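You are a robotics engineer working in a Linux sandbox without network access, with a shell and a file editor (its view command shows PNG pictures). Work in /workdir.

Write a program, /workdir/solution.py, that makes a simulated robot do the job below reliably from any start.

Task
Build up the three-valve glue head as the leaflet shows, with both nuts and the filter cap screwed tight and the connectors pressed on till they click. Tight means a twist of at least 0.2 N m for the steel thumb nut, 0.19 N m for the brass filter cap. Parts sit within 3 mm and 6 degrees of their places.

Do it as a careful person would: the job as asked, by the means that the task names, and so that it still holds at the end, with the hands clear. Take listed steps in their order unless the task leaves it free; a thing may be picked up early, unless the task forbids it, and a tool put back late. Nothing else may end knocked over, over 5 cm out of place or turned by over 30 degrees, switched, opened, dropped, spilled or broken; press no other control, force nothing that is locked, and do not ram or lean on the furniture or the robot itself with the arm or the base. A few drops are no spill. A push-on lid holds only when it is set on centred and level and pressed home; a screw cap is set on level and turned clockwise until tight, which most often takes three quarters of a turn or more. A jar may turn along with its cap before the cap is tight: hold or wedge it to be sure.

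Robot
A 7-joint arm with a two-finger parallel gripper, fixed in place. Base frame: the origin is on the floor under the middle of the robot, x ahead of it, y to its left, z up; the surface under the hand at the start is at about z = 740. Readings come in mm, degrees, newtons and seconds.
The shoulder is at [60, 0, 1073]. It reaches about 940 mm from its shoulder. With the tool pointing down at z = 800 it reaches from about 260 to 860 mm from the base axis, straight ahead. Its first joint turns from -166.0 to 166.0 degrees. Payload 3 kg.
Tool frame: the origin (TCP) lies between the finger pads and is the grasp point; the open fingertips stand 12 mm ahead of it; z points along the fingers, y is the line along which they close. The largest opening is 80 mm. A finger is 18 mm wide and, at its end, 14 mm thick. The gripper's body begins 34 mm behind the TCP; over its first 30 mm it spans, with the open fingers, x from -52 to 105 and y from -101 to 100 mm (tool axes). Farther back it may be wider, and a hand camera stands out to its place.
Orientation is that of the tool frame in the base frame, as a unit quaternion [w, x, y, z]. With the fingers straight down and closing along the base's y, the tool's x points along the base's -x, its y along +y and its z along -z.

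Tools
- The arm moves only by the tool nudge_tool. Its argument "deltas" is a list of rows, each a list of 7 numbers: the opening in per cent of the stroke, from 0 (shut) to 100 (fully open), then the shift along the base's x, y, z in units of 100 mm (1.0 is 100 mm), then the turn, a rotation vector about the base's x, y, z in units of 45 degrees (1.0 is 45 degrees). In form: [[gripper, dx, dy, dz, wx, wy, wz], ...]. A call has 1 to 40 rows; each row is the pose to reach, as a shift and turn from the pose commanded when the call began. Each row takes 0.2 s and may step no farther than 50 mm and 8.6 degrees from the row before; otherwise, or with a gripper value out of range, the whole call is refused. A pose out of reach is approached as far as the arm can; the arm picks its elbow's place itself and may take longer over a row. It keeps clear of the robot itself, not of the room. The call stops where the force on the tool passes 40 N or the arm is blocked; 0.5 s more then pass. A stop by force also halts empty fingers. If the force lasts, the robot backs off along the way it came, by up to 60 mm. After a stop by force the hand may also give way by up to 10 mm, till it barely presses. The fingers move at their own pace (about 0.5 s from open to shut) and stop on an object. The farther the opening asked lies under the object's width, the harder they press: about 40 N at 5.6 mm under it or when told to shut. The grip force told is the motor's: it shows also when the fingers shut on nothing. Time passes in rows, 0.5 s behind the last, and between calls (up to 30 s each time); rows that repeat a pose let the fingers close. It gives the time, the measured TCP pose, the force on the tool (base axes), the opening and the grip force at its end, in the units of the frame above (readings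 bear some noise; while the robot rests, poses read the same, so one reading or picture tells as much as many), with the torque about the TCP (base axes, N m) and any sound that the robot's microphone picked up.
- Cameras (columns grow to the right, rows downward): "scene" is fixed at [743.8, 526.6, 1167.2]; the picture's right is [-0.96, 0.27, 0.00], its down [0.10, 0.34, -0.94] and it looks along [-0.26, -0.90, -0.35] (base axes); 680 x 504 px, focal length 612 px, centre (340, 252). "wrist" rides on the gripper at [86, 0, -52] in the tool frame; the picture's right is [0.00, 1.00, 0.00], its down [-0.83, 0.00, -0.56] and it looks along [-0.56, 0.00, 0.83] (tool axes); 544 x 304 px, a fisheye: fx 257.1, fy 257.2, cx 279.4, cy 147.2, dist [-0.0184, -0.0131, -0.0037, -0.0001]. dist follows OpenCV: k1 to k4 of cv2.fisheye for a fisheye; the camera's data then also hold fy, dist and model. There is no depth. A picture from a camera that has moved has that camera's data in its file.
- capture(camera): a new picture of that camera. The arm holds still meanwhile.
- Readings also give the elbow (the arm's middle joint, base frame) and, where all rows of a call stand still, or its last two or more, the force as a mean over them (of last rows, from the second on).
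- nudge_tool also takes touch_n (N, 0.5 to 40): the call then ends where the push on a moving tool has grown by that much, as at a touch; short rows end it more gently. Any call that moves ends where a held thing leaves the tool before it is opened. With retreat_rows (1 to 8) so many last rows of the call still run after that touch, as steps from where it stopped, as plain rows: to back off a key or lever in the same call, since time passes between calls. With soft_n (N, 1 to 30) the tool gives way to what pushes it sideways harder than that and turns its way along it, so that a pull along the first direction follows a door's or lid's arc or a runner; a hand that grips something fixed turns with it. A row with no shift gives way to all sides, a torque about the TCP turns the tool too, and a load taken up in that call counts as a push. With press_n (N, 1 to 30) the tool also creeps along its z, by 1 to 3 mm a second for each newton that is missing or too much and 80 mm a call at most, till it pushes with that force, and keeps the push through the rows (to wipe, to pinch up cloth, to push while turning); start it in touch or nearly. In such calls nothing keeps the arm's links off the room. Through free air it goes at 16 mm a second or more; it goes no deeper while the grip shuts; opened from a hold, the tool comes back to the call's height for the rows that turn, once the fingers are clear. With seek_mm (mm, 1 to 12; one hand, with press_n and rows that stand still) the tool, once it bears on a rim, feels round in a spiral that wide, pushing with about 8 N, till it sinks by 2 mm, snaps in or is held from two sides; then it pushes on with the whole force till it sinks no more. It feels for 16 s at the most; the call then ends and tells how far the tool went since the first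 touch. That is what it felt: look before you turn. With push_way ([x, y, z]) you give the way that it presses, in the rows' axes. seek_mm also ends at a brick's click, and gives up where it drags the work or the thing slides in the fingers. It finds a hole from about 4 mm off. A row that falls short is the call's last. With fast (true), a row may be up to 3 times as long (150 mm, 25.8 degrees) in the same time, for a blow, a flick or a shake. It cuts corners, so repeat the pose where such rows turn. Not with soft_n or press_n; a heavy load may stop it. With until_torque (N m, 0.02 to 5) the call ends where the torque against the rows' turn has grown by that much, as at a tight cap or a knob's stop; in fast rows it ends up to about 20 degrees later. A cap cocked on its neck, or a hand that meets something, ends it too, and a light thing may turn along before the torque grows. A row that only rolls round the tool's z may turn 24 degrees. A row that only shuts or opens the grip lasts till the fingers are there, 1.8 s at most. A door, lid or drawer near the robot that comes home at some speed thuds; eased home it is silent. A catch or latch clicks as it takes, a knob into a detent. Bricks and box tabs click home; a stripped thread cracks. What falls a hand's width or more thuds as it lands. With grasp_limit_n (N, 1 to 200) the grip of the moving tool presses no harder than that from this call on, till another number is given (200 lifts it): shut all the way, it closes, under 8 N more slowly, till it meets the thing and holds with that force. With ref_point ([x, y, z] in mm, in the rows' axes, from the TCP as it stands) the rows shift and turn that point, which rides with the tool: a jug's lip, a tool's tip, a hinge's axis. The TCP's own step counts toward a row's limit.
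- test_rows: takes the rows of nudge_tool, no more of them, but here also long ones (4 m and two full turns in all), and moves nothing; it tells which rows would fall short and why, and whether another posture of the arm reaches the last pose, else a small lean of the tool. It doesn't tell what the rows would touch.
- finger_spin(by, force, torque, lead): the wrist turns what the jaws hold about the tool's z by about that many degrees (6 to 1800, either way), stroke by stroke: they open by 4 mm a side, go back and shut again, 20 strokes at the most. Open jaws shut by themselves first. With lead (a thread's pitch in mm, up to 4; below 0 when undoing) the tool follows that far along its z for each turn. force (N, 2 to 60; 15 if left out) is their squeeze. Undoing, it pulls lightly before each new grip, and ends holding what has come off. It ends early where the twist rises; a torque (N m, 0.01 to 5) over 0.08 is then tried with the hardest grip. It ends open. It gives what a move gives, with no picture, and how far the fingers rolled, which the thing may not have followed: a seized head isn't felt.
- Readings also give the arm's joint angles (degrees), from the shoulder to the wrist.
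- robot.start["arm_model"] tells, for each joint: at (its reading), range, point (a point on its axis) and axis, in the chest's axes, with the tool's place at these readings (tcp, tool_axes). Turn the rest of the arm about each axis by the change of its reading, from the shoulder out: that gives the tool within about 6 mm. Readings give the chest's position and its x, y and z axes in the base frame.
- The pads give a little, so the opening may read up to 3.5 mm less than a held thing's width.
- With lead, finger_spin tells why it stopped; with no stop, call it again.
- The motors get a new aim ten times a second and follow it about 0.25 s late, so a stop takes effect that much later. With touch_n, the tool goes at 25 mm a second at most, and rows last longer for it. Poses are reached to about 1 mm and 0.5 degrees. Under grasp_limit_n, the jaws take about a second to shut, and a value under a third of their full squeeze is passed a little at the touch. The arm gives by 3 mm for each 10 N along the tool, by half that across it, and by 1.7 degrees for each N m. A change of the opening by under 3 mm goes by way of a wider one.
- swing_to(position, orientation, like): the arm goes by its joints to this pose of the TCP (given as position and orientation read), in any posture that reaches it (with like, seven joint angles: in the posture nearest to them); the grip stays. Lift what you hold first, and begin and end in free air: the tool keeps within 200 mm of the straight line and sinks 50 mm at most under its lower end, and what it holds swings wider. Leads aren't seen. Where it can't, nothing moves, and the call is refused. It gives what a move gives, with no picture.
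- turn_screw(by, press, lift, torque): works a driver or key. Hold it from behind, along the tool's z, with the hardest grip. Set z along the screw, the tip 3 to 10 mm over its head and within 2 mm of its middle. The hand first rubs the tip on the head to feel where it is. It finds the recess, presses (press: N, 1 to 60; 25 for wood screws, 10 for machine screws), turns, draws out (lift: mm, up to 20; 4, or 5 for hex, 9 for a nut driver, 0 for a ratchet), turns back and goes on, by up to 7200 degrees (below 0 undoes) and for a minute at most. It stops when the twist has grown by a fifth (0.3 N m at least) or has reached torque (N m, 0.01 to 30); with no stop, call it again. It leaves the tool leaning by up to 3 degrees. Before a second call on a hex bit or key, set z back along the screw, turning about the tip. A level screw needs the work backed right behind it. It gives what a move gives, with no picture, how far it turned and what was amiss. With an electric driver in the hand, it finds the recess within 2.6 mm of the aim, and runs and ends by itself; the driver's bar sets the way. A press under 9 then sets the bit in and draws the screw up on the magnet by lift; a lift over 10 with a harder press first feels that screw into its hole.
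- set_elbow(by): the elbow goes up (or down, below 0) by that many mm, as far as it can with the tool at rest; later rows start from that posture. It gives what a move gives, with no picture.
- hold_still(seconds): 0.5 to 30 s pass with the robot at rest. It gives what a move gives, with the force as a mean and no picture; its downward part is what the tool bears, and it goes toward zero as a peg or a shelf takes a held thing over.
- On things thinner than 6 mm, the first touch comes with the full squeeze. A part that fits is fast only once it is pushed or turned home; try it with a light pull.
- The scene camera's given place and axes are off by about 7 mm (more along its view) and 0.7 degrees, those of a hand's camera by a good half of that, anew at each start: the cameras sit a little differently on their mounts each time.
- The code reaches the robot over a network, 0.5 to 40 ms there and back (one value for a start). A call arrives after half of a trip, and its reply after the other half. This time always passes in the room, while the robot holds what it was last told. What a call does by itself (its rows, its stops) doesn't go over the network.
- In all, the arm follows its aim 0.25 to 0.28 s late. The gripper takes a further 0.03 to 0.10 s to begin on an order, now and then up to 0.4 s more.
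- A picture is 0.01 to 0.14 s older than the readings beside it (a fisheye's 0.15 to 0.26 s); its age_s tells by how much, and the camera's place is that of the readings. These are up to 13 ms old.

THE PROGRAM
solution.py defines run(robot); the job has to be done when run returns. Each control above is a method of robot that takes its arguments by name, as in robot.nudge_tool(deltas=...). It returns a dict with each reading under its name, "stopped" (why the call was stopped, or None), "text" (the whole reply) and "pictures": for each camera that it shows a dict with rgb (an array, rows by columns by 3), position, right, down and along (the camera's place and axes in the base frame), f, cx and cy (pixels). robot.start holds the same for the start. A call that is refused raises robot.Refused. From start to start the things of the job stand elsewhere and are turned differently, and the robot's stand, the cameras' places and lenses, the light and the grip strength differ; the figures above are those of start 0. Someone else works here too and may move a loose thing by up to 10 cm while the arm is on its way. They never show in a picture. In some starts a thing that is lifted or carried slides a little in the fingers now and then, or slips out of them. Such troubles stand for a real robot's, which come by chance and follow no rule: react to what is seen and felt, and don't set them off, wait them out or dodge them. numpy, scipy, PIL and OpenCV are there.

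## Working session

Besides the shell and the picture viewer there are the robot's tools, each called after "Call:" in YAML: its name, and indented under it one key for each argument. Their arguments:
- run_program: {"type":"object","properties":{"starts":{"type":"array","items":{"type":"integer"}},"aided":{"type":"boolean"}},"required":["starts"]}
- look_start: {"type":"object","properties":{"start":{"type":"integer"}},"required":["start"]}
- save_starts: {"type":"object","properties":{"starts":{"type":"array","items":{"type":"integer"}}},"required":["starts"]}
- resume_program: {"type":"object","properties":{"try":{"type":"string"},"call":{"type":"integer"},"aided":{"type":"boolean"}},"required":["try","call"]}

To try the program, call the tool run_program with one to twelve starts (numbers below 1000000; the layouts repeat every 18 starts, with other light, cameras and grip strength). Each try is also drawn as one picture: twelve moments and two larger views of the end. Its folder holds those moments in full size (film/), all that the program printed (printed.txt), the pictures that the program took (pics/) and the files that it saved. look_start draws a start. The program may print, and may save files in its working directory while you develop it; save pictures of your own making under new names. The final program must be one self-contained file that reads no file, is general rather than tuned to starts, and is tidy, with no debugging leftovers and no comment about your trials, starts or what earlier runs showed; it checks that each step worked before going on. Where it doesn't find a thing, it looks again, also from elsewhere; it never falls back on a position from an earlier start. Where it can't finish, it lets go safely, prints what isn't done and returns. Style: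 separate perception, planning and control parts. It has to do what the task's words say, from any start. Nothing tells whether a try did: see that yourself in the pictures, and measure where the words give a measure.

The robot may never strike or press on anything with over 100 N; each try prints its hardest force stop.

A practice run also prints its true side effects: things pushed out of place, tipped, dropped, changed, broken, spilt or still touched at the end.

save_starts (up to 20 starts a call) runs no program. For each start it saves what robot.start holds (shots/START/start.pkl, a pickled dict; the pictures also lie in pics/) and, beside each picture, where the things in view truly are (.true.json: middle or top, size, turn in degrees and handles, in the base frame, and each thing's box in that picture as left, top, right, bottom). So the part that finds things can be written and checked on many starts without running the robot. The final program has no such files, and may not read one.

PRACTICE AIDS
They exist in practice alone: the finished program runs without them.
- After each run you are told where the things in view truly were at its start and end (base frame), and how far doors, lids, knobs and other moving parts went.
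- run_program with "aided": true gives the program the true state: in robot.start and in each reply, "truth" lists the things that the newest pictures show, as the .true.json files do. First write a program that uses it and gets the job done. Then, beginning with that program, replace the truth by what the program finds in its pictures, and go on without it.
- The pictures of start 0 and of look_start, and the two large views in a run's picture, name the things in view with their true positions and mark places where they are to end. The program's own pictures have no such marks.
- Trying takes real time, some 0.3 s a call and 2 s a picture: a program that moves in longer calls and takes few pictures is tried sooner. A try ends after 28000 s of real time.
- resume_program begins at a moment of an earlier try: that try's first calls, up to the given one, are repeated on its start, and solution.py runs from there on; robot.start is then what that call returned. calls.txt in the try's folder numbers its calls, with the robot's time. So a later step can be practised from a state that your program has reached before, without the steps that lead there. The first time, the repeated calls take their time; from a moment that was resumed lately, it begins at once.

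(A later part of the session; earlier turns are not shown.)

```bash
cd /workdir/runs; echo START0; sed -n '17,200p' 023_start0/log.txt | grep -v "settle\|open<\|unload" | cut -c1-215 | sed -n '1,34p'; grep -n "CHECKPOINT" 023_start0/log.txt | head -6
```

```text
START0
[  17   27s]    follow<view<sweep<survey     n8  p[111.9 100.  214.1] q7 -8 F[-0. -1.  0.] Tz 0.01 w 9.0 g 0 t 28  
[  18   27s]   view v009 view<sweep<survey
[  19   28s]    follow<view<sweep<survey     n8  p[321.5 105.5 215.5] q7 -8 F[-0. -0.  0.] Tz -0.03 w 9.0 g 0 t 30  
[  20   29s]   view v010 view<sweep<survey
[  21   30s]    follow<view<survey           n21 p[ 87.3  35.2 195.2] q7 -147 F[-0. -1.  1.] Tz -0.02 w 9.0 g 0 t 35  
[  22   31s]    follow<view<survey           n7  p[ 32.8  18.7 188. ] q7 -178 F[0. 0. 0.] Tz 0.01 w 9.0 g 0 t 37  
[  23   32s]   view v011 view<survey
[  24   32s]    follow<view<survey           n9  p[ 45.   11.4 186. ] q7 -127 F[-0. -0. -0.] Tz -0.02 w 9.0 g 0 t 39  
[  25   33s]   view v012 view<survey
[  26   34s]    follow<view<survey           n9  p[ 47.8  -3.6 185.4] q7 -73 F[-0. -0.  0.] Tz 0.02 w 9.0 g 0 t 42  
[  27   35s]   view v013 view<survey
[  28   35s]    follow<view<survey           n9  p[ 38.6 -18.4 186.6] q7 -17 F[ 0. -0. -0.] Tz 0.00 w 9.0 g 0 t 44  
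[  29   36s]   view v014 view<survey
[  30   37s]    follow<view<survey           n9  p[ 21.5 -14.  185.3] q7 38 F[-0. -0.  0.] Tz -0.02 w 9.0 g 0 t 46  
[  31   38s]   view v015 view<survey
[  32   38s]    follow<view<survey           n9  p[ 14.9  -1.9 187.5] q7 88 F[ 0. -0.  0.] Tz 0.01 w 9.0 g 0 t 49  
[  33   39s]   view v016 view<survey
[  33   49s]   candidates bar [('0.97', array([-32., 135.,   5.]), 0), ('0.70', array([-42., 136.,   5.]), 0), ('0.68', array([-23., 134.,   5.]), 0), ('0.58', array([-50., 137.,   5.]), 0)]
[  33   50s]   candidates cap [('0.97', array([ 135., -167.,   21.]), 0)]
[  33   51s]   candidates tube [('0.95', array([-191., -145.,   25.]), 0), ('0.95', array([-224.,   41.,   25.]), 0), ('0.91', array([ -44., -149.,   25.]), 0)]
[  33   52s]   candidates seal [('0.92', array([-328.,  -51.,    4.]), 0), ('0.88', array([-387.,  -39.,    4.]), 0), ('0.88', array([-102.,   62.,    4.]), 0)]
[  33   59s]   candidates rack [('0.43', array([-251.,  112.,   14.]), 0), ('0.31', array([-261.,  111.,   14.]), 0), ('0.29', array([-271.,  109.,   14.]), 0), ('0.25', array([-244.,  114.,   14.]), 0)]
[  33   75s]   candidates coil [('0.79', array([328.,  -9.,  17.]), 0), ('0.72', array([ 404., -157.,   17.]), 0), ('0.72', array([ 404., -157.,   17.]), 0), ('0.66', array([354.,  -7.,  17.]), 0)]
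[  33   94s]   candidates connector [('0.88', array([ 42., 190.,  12.]), 0), ('0.88', array([ 42., 190.,  12.]), 0), ('0.87', array([349., -60.,  12.]), 0), ('0.87', array([349., -60.,  12.]), 0)]
[  33   95s]   candidates nut [('0.84', array([150.,  82.,   8.]), 0), ('0.74', array([233., -47.,   8.]), 0), ('0.14', array([284., 245.,   8.]), 0)]
[  33   96s]   candidates filter [('0.67', array([ 28., -95.,  23.]), 0)]
[  33   97s] CHECKPOINT seal 0
[  33   97s] PLAN seal at [-328.  -51.    4.] tilt 0: roll  -46 lean  0 op 42 c   0 -> roll  -46 lean  0 op 34 c   0 seat
[  34  105s]    follow<travel<take           n21 p[-311.4  -48.1   72.7] q7 -32 F[ 1. -0.  0.] Tz 0.02 w 9.0 g 0 t 83  
[  35  105s]    follow<travel<take           n5  p[-328.8  -50.3   62.7] q7 -37 F[ 0. -0. -0.] Tz 0.01 w 9.0 g 0 t 85  
[  37  106s]   view v017 take
[  37  106s]   refit confirm<take seal share 0.79 [ 0.2  0.5  0.   0.  -0.  -0. ] truth-seen [-1.  -0.3 -0. ] tilt 0 dyaw 0
[  37  106s]   likeness 0.82
[  38  107s]    approach<take                n6  p[-329.2  -50.8   17.4] q7 -35 F[-0.  0.  0.] Tz 0.01 w 42.3 g 0 t 89 {'touch_n': 8} 
43:[  33   97s] CHECKPOINT seal 0
59:[  44  111s] CHECKPOINT seal 0
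107:[  69  134s] CHECKPOINT seal 1
128:[  84  148s] CHECKPOINT seal 2
148:[  98  161s] CHECKPOINT plunger 0
224:[ 121  190s] CHECKPOINT plunger 0
```

```bash
cd /workdir/runs; n=$(grep -n "CHECKPOINT connector 0" 023_start24/log.txt | head -1 | cut -d: -f1); sed -n "$n,\$p" 023_start24/log.txt | grep -v "settle\|open<\|likeness" | cut -c1-260 | head -75
```

```text
[ 447  533s] CHECKPOINT connector 0
[ 447  533s] PLAN connector at [479.   6.  12.] tilt 0: roll -101 lean  0 op 37 c   2 -> roll   20 lean  0 op 29 c   8 seat
[ 448  535s]    follow<travel<take           n18 p[474.3   7.8  69.8] q7 -98 F[-0.  0.  0.] Tz 0.02 w 34.3 g 0 t 718  
[ 450  536s]   view v065 take
[ 450  536s]   refit confirm<take connector share 0.39 [-0.3  0.4  0.  -0.  -0.   0.1] truth-seen [-131.   216.5    0.1] tilt 0 dyaw -28
[ 451  537s]    approach<take                n6  p[473.7   6.7  24.6] q7 -97 F[-1. -1. -1.] Tz -0.02 w 37.0 g 0 t 722 {'touch_n': 8} 
[ 452  537s]    move<approach<take           n3  p[473.7   8.4  19.8] q7 -97 F[-1. -0.  0.] Tz 0.03 w 37.0 g 0 t 723 {'touch_n': 8} 
[ 454  538s]    squeeze<take                 n2  p[474.2   7.6  19.9] q7 -97 F[ 0. -0. -0.] Tz 0.02 w 21.3 g 36 t 725 {'grasp_limit_n': 35.0} 
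[ 455  544s]    follow<travel<seat           n35 p[-65.2 -31.9 123.7] q7 22 F[-1.  0.  1.] Tz 0.00 w 21.3 g 36 t 733  
[ 456  544s]   view v066 seat
[ 456  544s]   refit check_hold<seat connector share 0.51 [ 0.2  1.7  0.5  2.9 -0.  -0. ] truth-seen [ 153.9 -215.9 -103.9] tilt 0 dyaw -166
[ 456  544s]   refit locate_coil<seat coil share 0.69 [-0.8 -0.4 -0.1  0.1 -0.   0.8] truth-seen [-0.2  0.4  0.1] tilt 0 dyaw 0
[ 457  546s]    move<insert<seat             n4  p[-65.3 -31.8 123.9] q7 23 F[-0.  0.  2.] Tz 0.01 w 21.3 g 36 t 734 {'touch_n': 8} stopped in row 2: force changed by as much as was asked
[ 460  552s]    move<insert<seat             n7  p[-66.6 -33.4 112.3] q7 21 F[ 1. -0.  2.] Tz 0.02 w 21.6 g 36 t 737 {'touch_n': 3} stopped in row 1: force changed by as much as was asked
[ 461  569s]    insert<seat                  n2  p[-66.8 -40.4 103.5] q7 21 F[-2. -0. 10.] Tz -0.02 w 21.6 g 36 t 746 {'press_n': 30, 'seek_mm': 3} the tool went since the first touch: [-7.3, 0.2, -8.3] / stopped in row 2: it sank and bears again, or is held f
[ 462  571s]    move<unload<seat             n4  p[-66.9 -40.2 105.5] q7 21 F[-0.  0. -0.] Tz -0.07 w 21.6 g 36 t 748  
[ 463  573s]    move<seat                    n4  p[-65.9 -31.8 122.2] q7 21 F[-1. -1. -1.] Tz -0.03 w 21.6 g 36 t 749  
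[ 464  575s]    follow<travel<seat           n3  p[-66.3 -33.3 122.3] q7 21 F[-0.  0. -0.] Tz 0.01 w 21.6 g 36 t 750  
[ 465  576s]   view v067 seat
[ 465  576s]   refit check_hold<seat connector share 0.41 [-0.2  1.6 -0.6  4.1 -0.  -0. ] truth-seen [ 155.  -217.3 -101.8] tilt 0 dyaw -166
[ 465  576s]   refit locate_coil<seat coil share 0.75 [-0.  -0.   0.1 -0.1  0.   0. ] truth-seen [-0.2  0.3 -0. ] tilt 0 dyaw 0
[ 466  579s]    move<insert<seat             n4  p[-65.4 -31.8 114.8] q7 19 F[ 1. -0. -1.] Tz 0.02 w 21.6 g 36 t 752 {'touch_n': 8} stopped in row 4: force changed by as much as was asked
[ 473  590s]    move<insert<seat             n8  p[-67.4 -31.2 114.7] q7 19 F[-4. -0.  4.] Tz 0.01 w 21.6 g 36 t 758 {'touch_n': 3} stopped in row 2: force passed its limit at 45 N (the readings are from after the stop)
[ 474  606s]    insert<seat                  n2  p[-70.1 -40.3 103.8] q7 21 F[-1. -0. 11.] Tz 0.00 w 21.6 g 36 t 767 {'press_n': 30, 'seek_mm': 3} the tool went since the first touch: [-9.3, 2.6, -10.6] / stopped in row 2: it sank and bears again, or is held f
[ 475  609s]    move<unload<seat             n4  p[-70.  -40.4 105.8] q7 21 F[-0.  0.  0.] Tz -0.02 w 21.6 g 36 t 769  
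[ 476  611s]    move<seat                    n4  p[-66.  -32.  123.7] q7 19 F[ 0.  0. -0.] Tz 0.01 w 21.6 g 36 t 770  
[ 477  613s]    follow<travel<seat           n3  p[-65.4 -33.  122.7] q7 19 F[-0.  0. -0.] Tz -0.02 w 21.6 g 36 t 771  
[ 478  614s]   view v068 seat
[ 478  614s]   refit check_hold<seat connector share 0.41 [ 0.  -1.2  1.6  0.9 -0.  -0. ] truth-seen [ 156.7 -216.3 -103.9] tilt 0 dyaw -166
[ 478  614s]   refit locate_coil<seat coil share 0.63 [ 0.   0.3  0.1 -0.   0.  -0.1] truth-seen [-0.5  0.4 -0.1] tilt 0 dyaw 0
[ 479  616s]    move<insert<seat             n4  p[-66.3 -31.2 115.2] q7 19 F[-1. -0. -0.] Tz -0.01 w 21.6 g 36 t 773 {'touch_n': 8} stopped in row 4: force changed by as much as was asked
[ 484  625s]    move<insert<seat             n9  p[-67.1 -30.9 115. ] q7 19 F[-2.  0.  2.] Tz 0.00 w 21.6 g 36 t 777 {'touch_n': 3} stopped in row 2: force changed by as much as was asked
[ 485  637s]    insert<seat                  n2  p[-67.1 -39.4 103.9] q7 24 F[-1.  0. 14.] Tz -0.02 w 21.6 g 36 t 784 {'press_n': 30, 'seek_mm': 3} the tool went since the first touch: [-8.7, 0.1, -11.1] / stopped in row 2: force passed its limit at 40 N (the 
[ 486  640s]    move<unload<seat             n5  p[-67.3 -39.7 106.4] q7 24 F[-0.  0. -0.] Tz 0.02 w 21.6 g 36 t 786  
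[ 487  642s]    move<seat                    n4  p[-65.9 -30.1 122.8] q7 19 F[-0. -1. -0.] Tz 0.04 w 21.6 g 37 t 787  
[ 487  642s] TROUBLE connector 0 it does not go onto its seat
[ 487  642s] CHECKPOINT connector 0
[ 488  647s]    follow<travel<set_down       n33 p[473.5   7.3  49.2] q7 -97 F[-0. -0. -0.] Tz -0.03 w 21.6 g 36 t 794  
[ 489  649s]    approach<set_down            n4  p[474.5   6.4  24.7] q7 -98 F[ 1. -1. -1.] Tz -0.01 w 21.6 g 36 t 796 {'touch_n': 8} 
[ 490  649s]    move<approach<set_down       n3  p[473.6   8.   20.7] q7 -97 F[-1. -1.  1.] Tz 0.01 w 21.6 g 36 t 797 {'touch_n': 8} 
[ 492  651s]    unload<let_go<set_down       n3  p[473.8   7.7  20.7] q7 -97 F[1. 1. 3.] Tz 0.03 w 21.6 g 36 t 799  
[ 494  651s]    move<rise<let_go<set_down    n5  p[473.2   7.2  69.8] q7 -97 F[ 0.  1. -1.] Tz 0.00 w 37.5 g 0 t 802  
[ 495  652s]    follow<view<look_for         n14 p[475.9  43.  174.4] q7 -27 F[-0.  0.  1.] Tz -0.08 w 8.9 g 0 t 805  
[ 496  653s]   view v069 view<look_for
[ 497  654s]    follow<view<look_for         n11 p[440.6  22.1 174.8] q7 -72 F[-0. -0. -0.] Tz 0.01 w 8.9 g 0 t 808  
[ 498  654s]   view v070 view<look_for
[ 499  655s]    follow<view<look_for         n10 p[445.6 -13.  175.2] q7 -127 F[-0.  0.  0.] Tz 0.03 w 8.9 g 0 t 810  
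[ 500  656s]   view v071 view<look_for
[ 500  656s]   refit confirm<review<look_for connector share 0.84 [ 0.9 -0.8 -0.  -0.   0.   0.8] truth-seen [0.5 1.2 0.1] tilt 0 dyaw -1
[ 500  661s]   candidates connector [('0.84', array([467.,   9.,  12.]), 0), ('0.84', array([467.,  10.,  12.]), 180), ('0.84', array([467.,   9.,  12.]), 0), ('0.84', array([467.,  10.,  12.]), 180)]
[ 500  661s] PLAN connector at [ 263. -126.   12.] tilt 0: roll  -60 lean  0 op 37 c   3 -> roll   20 lean  0 op 29 c   6 seat
[ 501  664s]    follow<travel<take           n16 p[ 259.3 -123.2   69.9] q7 -58 F[ 0.  0. -0.] Tz 0.03 w 8.9 g 0 t 820  
[ 503  665s]   view v072 take
[ 503  665s]   refit confirm<take connector share 0.47 [-1.1  0.8  0.   0.  -0.   0.7] truth-seen [ 0.6 -0.1  0.1] tilt 0 dyaw -2
[ 504  666s]    approach<take                n6  p[ 258.9 -122.2   24.7] q7 -57 F[ 0. -0.  0.] Tz -0.02 w 36.7 g 0 t 824 {'touch_n': 8} 
[ 505  666s]    move<approach<take           n3  p[ 259.  -122.5   20. ] q7 -57 F[-0. -1.  1.] Tz -0.01 w 36.7 g 0 t 825 {'touch_n': 8} 
[ 506  667s]    squeeze<take                 n2  p[ 259.  -122.5   20. ] q7 -57 F[0. 0. 0.] Tz 0.02 w 21.2 g 36 t 826 {'grasp_limit_n': 35.0} 
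[ 507  672s]    follow<travel<seat           n25 p[-66.9 -31.6 123. ] q7 23 F[0. 0. 0.] Tz -0.01 w 21.3 g 36 t 832  
[ 508  672s]   view v073 seat
[ 508  672s]   refit check_hold<seat connector share 0.58 [ 0.1  1.6 -5.1 -0.2  0.   0. ] truth-seen [-1.1  0.4  0.2] tilt 1 dyaw 0
[ 508  672s]   refit locate_coil<seat coil share 0.67 [ 0.2 -0.2  0.1 -0.  -0.  -0.2] truth-seen [-0.3  0.6 -0.2] tilt 0 dyaw 0
[ 509  674s]    move<insert<seat             n3  p[-65.2 -33.1 116. ] q7 24 F[-0. -0. -1.] Tz -0.01 w 21.3 g 36 t 833 {'touch_n': 8} 
[ 515  684s]    move<insert<seat             n6  p[-66.2 -31.9 110.2] q7 24 F[ 2. -1. -1.] Tz -0.01 w 21.3 g 36 t 840 {'touch_n': 3} stopped in row 6: force changed by as much as was asked
[ 516  690s]    insert<seat                  n2  p[-65.8 -31.4 104.5] q7 23 F[ 0. -1. 11.] Tz 0.01 w 21.3 g 36 t 843 {'press_n': 30, 'seek_mm': 3} the tool went since the first touch: [0.5, -0.1, -4.1] / heard: snap / stopped in row 2: it sank and bears again,
[ 517  692s]    move<unload<let_go<seat      n4  p[-65.8 -31.4 104.5] q7 23 F[ 2.  0. -5.] Tz 0.03 w 21.3 g 37 t 844  
[ 518  695s]    move<unload<let_go<seat      n4  p[-65.7 -31.4 104.5] q7 23 F[-2.  2. -3.] Tz -0.03 w 21.3 g 36 t 846  
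[ 519  697s]    move<unload<let_go<seat      n4  p[-65.7 -31.4 104.5] q7 23 F[-1. -0. -1.] Tz -0.01 w 21.3 g 36 t 847  
[ 521  698s]    move<rise<let_go<seat        n5  p[-65.9 -31.5 154.5] q7 22 F[-0. -0.  0.] Tz -0.02 w 29.2 g 0 t 850  
[ 522  699s]   view v074 inspect<seat
[ 522  699s]   refit inspect<seat connector share 0.67 [-0.4 -0.2  2.2  4.1  0.1  0. ] truth-seen [ 0.6  0.  -1.9] tilt 1 dyaw -1
[ 522  699s] TROUBLE connector 0 it does not sit right
[ 523  699s]    move<rise<recover            n2  p[-65.9 -31.4 180. ] q7 21 F[ 1. -1.  0.] Tz -0.02 w 29.2 g 0 t 852 {'touch_n': 15} 
[ 523  699s] CHECKPOINT connector 0
[ 523  700s] PLAN connector at [-66. -37.  94.] tilt 4: roll   20 lean  4 op 37 c   9 -> roll   20 lean  0 op 29 c   4 seat
[ 524  700s]    follow<travel<take           n3  p[-66.8 -32.1 152.1] q7 25 F[ 0.  0. -0.] Tz -0.01 w 29.2 g 0 t 853  
```

```bash
cd /workdir/dev; wc -l *.py; cat p1_core.py p2_kit.py
```

```text
    43 base.py
    39 cal0.py
    17 cal1.py
    17 cal2.py
    21 col0.py
    13 crop.py
    24 d_head.py
    68 d_run.py
    42 fit0.py
    38 geo.py
    84 model0.py
    11 mont.py
   242 p1_core.py
   137 p2_kit.py
   256 p3_view.py
   108 p3b_find.py
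   221 p4_bench.py
   150 p5_plan.py
   155 p5b_grasp.py
   123 p6_arm.py
   383 p7_job.py
     8 t1.py
    17 t10.py
     8 t11.py
    11 t2.py
    25 t3.py
    10 t4.py
    14 t5.py
    27 t6.py
    36 t7.py
     6 t8.py
     6 t9.py
    24 vw.py
    49 x_arm.py
   107 x_head.py
    35 x_survey.py
  2575 total
"""Builds the three-valve glue head of the leaflet.

Lengths are in mm, angles in degrees, forces in N; poses are 4x4 matrices in the base frame.
The parts of this file: geometry, the models of the kit, perception, planning, control, the job.
"""
import functools
import itertools

import cv2
import numpy as np
from scipy import ndimage
from scipy.spatial.transform import Rotation

# ----------------------------------------------------------------------------------------------
# Geometry
# ----------------------------------------------------------------------------------------------

X, Y, Z = np.eye(3)


def unit(v):
    v = np.asarray(v, float)
    return v / (np.linalg.norm(v, axis=-1, keepdims=True) + 1e-12)


def shift(x=0.0, y=0.0, z=0.0):
    pose = np.eye(4)
    pose[:3, 3] = x, y, z
    return pose


def turn(axis, degrees):
    pose = np.eye(4)
    pose[:3, :3] = cv2.Rodrigues(np.radians(np.asarray(axis, float) * degrees))[0]
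    return pose


def inverse(pose):
    out = np.eye(4)
    out[:3, :3] = pose[:3, :3].T
    out[:3, 3] = -pose[:3, 3] @ pose[:3, :3]
    return out


def apply(pose, points):
    return np.asarray(points, float) @ pose[:3, :3].T + pose[:3, 3]


def nudged(pose, twist):
    """The pose after a shift and a turn (six numbers) in its own axes."""
    return pose @ shift(*twist[:3]) @ turn(twist[3:], 1.0)


def twist_of(pose):
    return np.r_[pose[:3, 3], Rotation.from_matrix(pose[:3, :3]).as_rotvec(degrees=True)]


def gap(a, b):
    """Shift and rotation vector, in base axes, that lead from pose a to pose b."""
    spin = Rotation.from_matrix(b[:3, :3] @ a[:3, :3].T).as_rotvec(degrees=True)
    return b[:3, 3] - a[:3, 3], spin


def between(a, b, share):
    move, spin = gap(a, b)
    pose = turn(spin, share) @ a
    pose[:3, 3] = a[:3, 3] + move * share
    return pose


def yaw_of(pose):
    return bearing(pose[:3, 0])


def bearing(point):
    return float(np.degrees(np.arctan2(point[1], point[0])))


def tilt_of(pose):
    return angle_between(pose[:3, 2], Z)


def angle_between(a, b):
    return float(np.degrees(np.arccos(np.clip(unit(a) @ unit(b), -1, 1))))


def wrap(degrees, period=360.0):
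    return (degrees + period / 2) % period - period / 2


def lattice(*axes):
    """All combinations of the values along each axis, one point to a row."""
    return np.stack(np.meshgrid(*axes, indexing='ij'), -1).reshape(-1, len(axes)).astype(float)


def distance(a, b):
    return float(np.linalg.norm(a[:3, 3] - b[:3, 3]))


class Solid:
    """A convex body: its bounding planes, its corners and sample points on its edges.

    An edge sample is a row of point, tangent and the normals of the two faces that meet there.
    """
    SIDES = 12

    def __init__(self, frame, planes=(), corners=(), edges=(), mantle=None):
        self.planes = np.reshape(planes, (-1, 4)) @ (inverse(frame) * np.outer((1, 1, 1, -1), (1, 1, 1, -1)))
        self.corners = apply(frame, np.reshape(corners, (-1, 3)))
        self.edges = np.concatenate([np.zeros((0, 4, 3)), *edges]) @ frame[:3, :3].T
        self.edges[:, 0] += frame[:3, 3]
        self.mantle = mantle and (frame, *mantle)


def box(x0, x1, y0, y1, z0, z1, step=3.0, edges='all', frame=np.eye(4)):
    low, high = np.array([x0, y0, z0], float), np.array([x1, y1, z1], float)
    planes = np.array([[*a, h] for a, h in zip(np.eye(3), high)]
                      + [[*-a, -l] for a, l in zip(np.eye(3), low)])
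    samples = []
    for along in range(3):
        a, b = [k for k in range(3) if k != along]
        count = max(2, int((high[along] - low[along]) / step))
        for sa, sb in itertools.product((-1, 1), repeat=2):
            if edges == 'none' or (edges == 'top' and (b, sb) != (2, 1)):
                continue
            rows = np.zeros((count, 4, 3))
            rows[:, 0, along] = np.linspace(low[along], high[along], count + 2)[1:-1]
            rows[:, 0, a] = high[a] if sa > 0 else low[a]
            rows[:, 0, b] = high[b] if sb > 0 else low[b]
            rows[:, 1, along], rows[:, 2, a], rows[:, 3, b] = 1, sa, sb
            samples.append(rows)
    corners = np.array(list(itertools.product((x0, x1), (y0, y1), (z0, z1))), float)
    return Solid(frame, np.resize(planes, (Solid.SIDES + 2, 4)), corners, samples)


def spokes(count):
    angles = (np.arange(count) + 0.5) * 2 * np.pi / count
    return np.stack([np.cos(angles), np.sin(angles), 0 * angles], 1)


def circle_samples(radius, z, face, wall):
    out = spokes(int(np.clip(2.2 * radius, 10, 36)))
    flat = face * Z + 0 * out
    return np.stack([radius * out + z * Z, np.cross(Z, out), flat, out if wall else flat], 1)


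def rod(radius, z0, z1, frame=np.eye(4), rims=(True, True), sides=True):
    """A cylinder along the z of its frame; rims and sides tell which outlines show in pictures."""
    offsets = np.r_[np.full(Solid.SIDES, radius * np.cos(np.pi / Solid.SIDES)), z1, -z0]
    planes = np.c_[np.vstack([spokes(Solid.SIDES), Z, -Z]), offsets]
    corners = np.vstack([radius * spokes(16) + z * Z for z in (z0, z1)])
    samples = [circle_samples(radius, z, face, True) for z, face, shown in zip((z0, z1), (-1, 1), rims) if shown]
    return Solid(frame, planes, corners, samples, (radius, z0, z1) if sides else None)


def rim(radius, z, frame=np.eye(4), face=1):
    """The edge of a hole or a spot on a flat face."""
    return Solid(frame, edges=[circle_samples(radius, z, face, False)])


class Shape:
    """A rigid thing made of convex solids."""

    def __init__(self, *solids):
        self.solids = [s for s in solids if len(s.planes)]
        self.planes = np.array([s.planes for s in self.solids])
        self.corners = np.vstack([s.corners for s in self.solids])
        self.edges = np.concatenate([s.edges for s in solids])
        self.mantles = [s.mantle for s in solids if s.mantle]
        ends = np.cumsum([len(s.corners) for s in self.solids])
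        self.spans = [slice(a, b) for a, b in zip([0, *ends], ends)]
        self.middle = (self.corners.min(0) + self.corners.max(0)) / 2
        self.sizes = np.sort(np.ptp(self.corners, axis=0))
        self.area = self.sizes[0] * self.sizes[1]
        self.radius = np.linalg.norm(self.corners - self.middle, axis=1).max()

    def outline(self, eye):
        """Points and tangents of the edges that face the eye, in the shape's own frame."""
        facing = np.einsum('nkj,nj->nk', self.edges[:, 2:], unit(eye - self.edges[:, 0])).max(1) > 0.02
        points, tangents = [self.edges[facing, 0]], [self.edges[facing, 1]]
        for frame, radius, z0, z1 in self.mantles:
            level = apply(inverse(frame), eye) * (1, 1, 0)
            near = radius / (np.linalg.norm(level) + 1e-9)
            if near < 0.8:
                heights = np.linspace(z0, z1, max(2, int((z1 - z0) / 2.5)) + 2)[1:-1, None] * Z
                for side in (-1, 1):
                    foot = near * unit(level) + side * np.sqrt(1 - near ** 2) * np.cross(Z, unit(level))
                    points.append(apply(frame, radius * foot + heights))
                    tangents.append(np.tile(frame[:3, 2], (len(heights), 1)))
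        return np.vstack(points), np.vstack(tangents)

    def hides(self, eye, points, margin=-0.25):
        """Which points lie behind this shape (grown by margin), all in the shape's own frame."""
        sight = eye - points
        length = np.linalg.norm(sight, axis=1)
        sight = sight / length[:, None]
        along = ((self.middle - points) * sight).sum(1)
        aside = np.linalg.norm(self.middle - points - along[:, None] * sight, axis=1)
        near = np.flatnonzero((aside < self.radius + abs(margin)) & (along > -self.radius))
        hidden = np.zeros(len(points), bool)
        if len(near):
            normals = self.planes[..., :3].reshape(-1, 3).T
            slack = self.planes[..., 3].ravel() + margin - points[near] @ normals
            rate = sight[near] @ normals + 1e-9
            size = (len(near), *self.planes.shape[:2])
            cross = (slack / rate).reshape(size)
            leaving = (rate > 0).reshape(size)
            enter = np.where(leaving, 0, cross).max(2).clip(0)
            leave = np.minimum(np.where(leaving, cross, np.inf).min(2), length[near, None])
            hidden[near] = (leave > enter + 0.05).any(1)
        return hidden

    def clearance(self, points):
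        """About how far the points (own frame) are from the shape; below 0 inside it."""
        heights = np.einsum('nj,skj->nsk', points, self.planes[..., :3]) - self.planes[..., 3]
        return heights.max(2).min(1)


class Body:
    """A shape at a pose."""

    def __init__(self, kind, pose, shape=None):
        self.kind = kind
        self.pose = pose
        self.shape = shape or SHAPES[kind]

    @property
    def place(self):
        return self.pose[:3, 3]

    @property
    def middle(self):
        return apply(self.pose, self.shape.middle)

    @property
    def points(self):
        return apply(self.pose, np.vstack([self.shape.corners, self.shape.edges[:, 0]]))

    def hides(self, eye, points, margin=-0.25):
        back = inverse(self.pose)
        return self.shape.hides(apply(back, eye), apply(back, points), margin)


# ----------------------------------------------------------------------------------------------
# The kit and the hand
#
# A part's frame has its origin in the middle of its foot, with z up as it is fitted. The manifold's
# origin is on the table under valve 2, with x toward the filter port and y away from its front.
# ----------------------------------------------------------------------------------------------

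TABLE = 740.0
VALVES = (-65.0, 0.0, 65.0)
STUDS = (-32.5, 32.5)
PORT = 132.0
DECK = 56.0
RACK_SLOTS = [shift(x, 0, 4) for x in (-45, 0, 45)]
SOCKET = shift(0, -31, 10)
GLAND = shift(z=14) @ turn(X, 90)
THREAD_LEAD = 1.5
LEAFLET_HALF_WIDTH, LEAFLET_LEAN = 210.0, turn(X, -33)

SHAPES = {
    'manifold': Shape(
        box(-93, 157, -23, 23, 32, 56.3, edges='top'), box(-93, 157, -20, 20, 0, 32, edges='none'),
        box(-124, 188, -34.5, 34.5, 0, 3, step=6),
        *[rod(3.9, 56, 126.3, shift(x), rims=(False, True)) for x in STUDS],
        *[rod(6.3, 56, 68, shift(x)) for x in VALVES], *[rim(3.5, 68, shift(x)) for x in VALVES],
        rod(15.6, 56, 68, shift(PORT)), rim(11.4, 68, shift(PORT))),
    'deck': Shape(box(-93, 157, -23, 23, 0, 0.3)),
    'leaflet': Shape(box(-LEAFLET_HALF_WIDTH, LEAFLET_HALF_WIDTH, 0, 2, 0, 320, step=10, frame=LEAFLET_LEAN),
                     box(-LEAFLET_HALF_WIDTH, LEAFLET_HALF_WIDTH, 2, 175, 0, 1, edges='none')),
    'rack': Shape(box(-69.2, 69.2, -18, 18, 0, 28.6)),
    'seal': Shape(rod(12.9, 0, 8), rim(7.4, 8), rim(7.4, 0, face=-1)),
    'plunger': Shape(rod(6, 25, 48.5, rims=(True, False)), rod(4.4, 48.5, 49.5, rims=(False, True), sides=False),
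                     rod(1.5, 0, 25, rims=(False, False), sides=False)),
    'tube': Shape(rod(13.7, 0, 6.1), rod(9.4, 6, 39.4), rod(3.9, 39.4, 48, rims=(True, False)),
                  rod(1.8, 48, 50.8, rims=(False, True), sides=False)),
    'coil': Shape(box(-16.8, 16.8, -16.8, 16.8, 0, 34.1), rim(10.1, 34.1), box(-10.8, 10.8, -42.7, -16.8, 0, 9.9),
                  box(-6.1, 6.1, -34.7, -27.3, 9.9, 15.8, step=2)),
    'bar': Shape(box(-78.9, 78.9, -11.9, 11.9, 0, 9.8), *[rim(5.1, 9.8, shift(x)) for x in VALVES],
                 *[rim(4.7, 9.8, shift(x)) for x in STUDS]),
    'nut': Shape(rod(13.4, 5.7, 15.2), rim(4.1, 15.2), rod(8.6, 0, 5.7, rims=(True, False))),
    'connector': Shape(box(-10.7, 10.7, -10.7, 10.7, 0, 23.9), rod(6.5, 10.7, 17, GLAND, rims=(False, False)),
                       rod(5, 17, 20.5, GLAND, rims=(False, True))),
    'filter': Shape(rod(10.4, 0, 46.2), rim(7.9, 46.2)),
    'cap': Shape(rod(19.9, 0, 39.8), rod(16.6, 39.8, 43, rims=(False, True), sides=False)),
}

# The colour that fills a thing's silhouette, and the colour that is not to be seen right round it.
COLOURS = {'deck': ('white', 'white'), 'rack': ('white', 'white'),
           'seal': ('blue', 'blue'), 'bar': ('red', 'red'), 'tube': ('brass', 'brass'), 'cap': ('brass', 'brass'),
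           'coil': ('thing', 'grey'), 'connector': ('grey', 'grey'), 'nut': ('grey', 'grey'),
           'filter': ('grey', 'grey'), 'plunger': ('grey', 'grey')}

# After how many degrees about its z a thing is the same again; 0 for round things.
PERIODS = {'deck': 180, 'rack': 180, 'bar': 180, 'coil': 360, 'connector': 360}


class Grip:
    """Where the pads may bite: a point of the part, the hand's turn about its z, the width there, and a cost."""

    def __init__(self, point, yaw, width, cost=0.0):
        self.frame, self.width, self.cost = shift(*point) @ turn(Z, yaw), width, cost


class Part:
    """How a kind of part is fitted and handled.

    seats: its places on the manifold. mouth: how far over its seat it first meets what guides it.
    lies: turns into its other rests. thread: how far over its seat it comes to rest before it is turned.
    """

    def __init__(self, name, seats, mouth, grips, lies=(), squeeze=35.0, thread=0.0):
        self.name, self.seats, self.mouth, self.grips = name, seats, mouth, grips
        self.lies, self.squeeze, self.thread = list(lies), squeeze, thread


ON_SIDES = [turn(Y, 90), turn(Y, -90), turn(X, -90)]
UPSIDE_DOWN = turn(Y, 180)

# In the order of the leaflet.
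PARTS = {
    'seal': Part('seal', [shift(x, 0, DECK) for x in VALVES], 12, [Grip((0, 0, 7), 0, 25.8)], [turn(Y, 90)]),
    'plunger': Part('plunger needle', [shift(x, 0, 46) for x in VALVES], 22, [Grip((0, 0, 38), 0, 12)], [turn(Y, 90)]),
    'tube': Part('core tube', [shift(x, 0, 64) for x in VALVES], 32, [Grip((0, 0, 27), 0, 18.8)], [turn(Y, 96.5)]),
    'coil': Part('valve coil', [shift(x, 0, 70) for x in VALVES], 34,
                 [*[Grip((0, 0, 26), yaw, 33.6) for yaw in (0, 180)],
                  *[Grip((0, 0, 22), yaw, 33.6) for yaw in (90, 270)]], [*ON_SIDES, UPSIDE_DOWN]),
    'bar': Part('clamp bar', [shift(0, 0, 104)], 22,
                [Grip((x, 0, 7.5), 0, 23.8, abs(x)) for x in (0, -16, 16, -50, 50)]),
    'nut': Part('thumb nut', [shift(x, 0, 114) for x in STUDS], 12, [Grip((0, 0, 11.5), 0, 26.4)],
                [UPSIDE_DOWN, turn(Y, 90), turn(Y, 50)], thread=7.3),
    'connector': Part('connector', [shift(x, 0, 70) @ SOCKET for x in VALVES], 8,
                      [Grip((0, 0, 14), 90, 21.4), Grip((0, 0, 14), 270, 21.4, 15),
                       *[Grip((0, -4.9, 14), yaw, 31.2, 30) for yaw in (0, 180)]], [*ON_SIDES, UPSIDE_DOWN]),
    'filter': Part('filter screen', [shift(PORT, 0, 44)], 24, [Grip((0, 0, 34), 0, 21.2)], [turn(Y, 90)], squeeze=20.0),
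    'cap': Part('filter cap', [shift(PORT, 0, DECK)], 12, [Grip((0, 0, 35), 0, 39.8)], [turn(Y, 90), UPSIDE_DOWN],
                thread=5.0),
}


class Rest:
    """A way for a thing to lie on a level: its turn from upright, its middle's height and the yaws to try."""

    def __init__(self, kind, spin=np.eye(4)):
        shape = SHAPES[kind]
        self.turn = spin
        self.height = -apply(spin, shape.corners - shape.middle)[:, 2].min()
        period = PERIODS.get(kind, 0) if abs(spin[2, 2]) > 0.99 else 360
        step = min(12.0, np.degrees(0.25 * shape.sizes[1] / shape.radius))
        self.yaws = np.linspace(0, period, int(period / step) + 1, endpoint=False)


def hand_shape(width):
    """The fingers and the underside of the gripper, a little too large, as they hide things."""
    solids = [box(-24, 24, -102, 102, -100, -32, edges='none')]
    for side in (1, -1):
        solids.append(box(-10.5, 10.5, *sorted([side * (width / 2 - 1.5), side * (width / 2 + 16)]), -14, 13.5,
                          edges='none'))
        solids.append(box(-12, 12, *sorted([side * width / 2, side * (width / 2 + 28)]), -40, -10, edges='none'))
    return Shape(*solids)


def skin(x0, x1, y0, y1, z0, z1, pitch):
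    """Points on the faces of a box."""
    low, high = np.array([x0, y0, z0]), np.array([x1, y1, z1])
    points = lattice(*[np.linspace(a, b, int(abs(b - a) / pitch) + 2) for a, b in zip(low, high)])
    return points[((points == low) | (points == high)).any(1)]


@functools.lru_cache(64)
def hand_points(width):
    """Points all over the hand in the tool frame: fingers, body, the box on its back, the camera, the wrist."""
    finger = np.vstack([skin(-9, 9, 0, 14.5, -6, 12, 4), skin(-10, 10, 0, 21, -11, -6, 5),
                        skin(-10.5, 10.5, 0, 26.5, -34, -11, 6)]) + width / 2 * Y
    wrist = [56 * spokes(28) + z * Z for z in range(-260, -100, 14)]
    return np.vstack([finger, finger * (1, -1, 1), skin(-18.5, 18.5, -102, 102, -62, -31, 7),
                      skin(-32, 32, -102, 102, -105, -64, 12), skin(-53, -28, -16, 16, -80, -41, 6),
                      skin(76, 113, -14, 14, -90, -44, 8), skin(31, 76, -8, 8, -105, -62, 10), *wrist])
```

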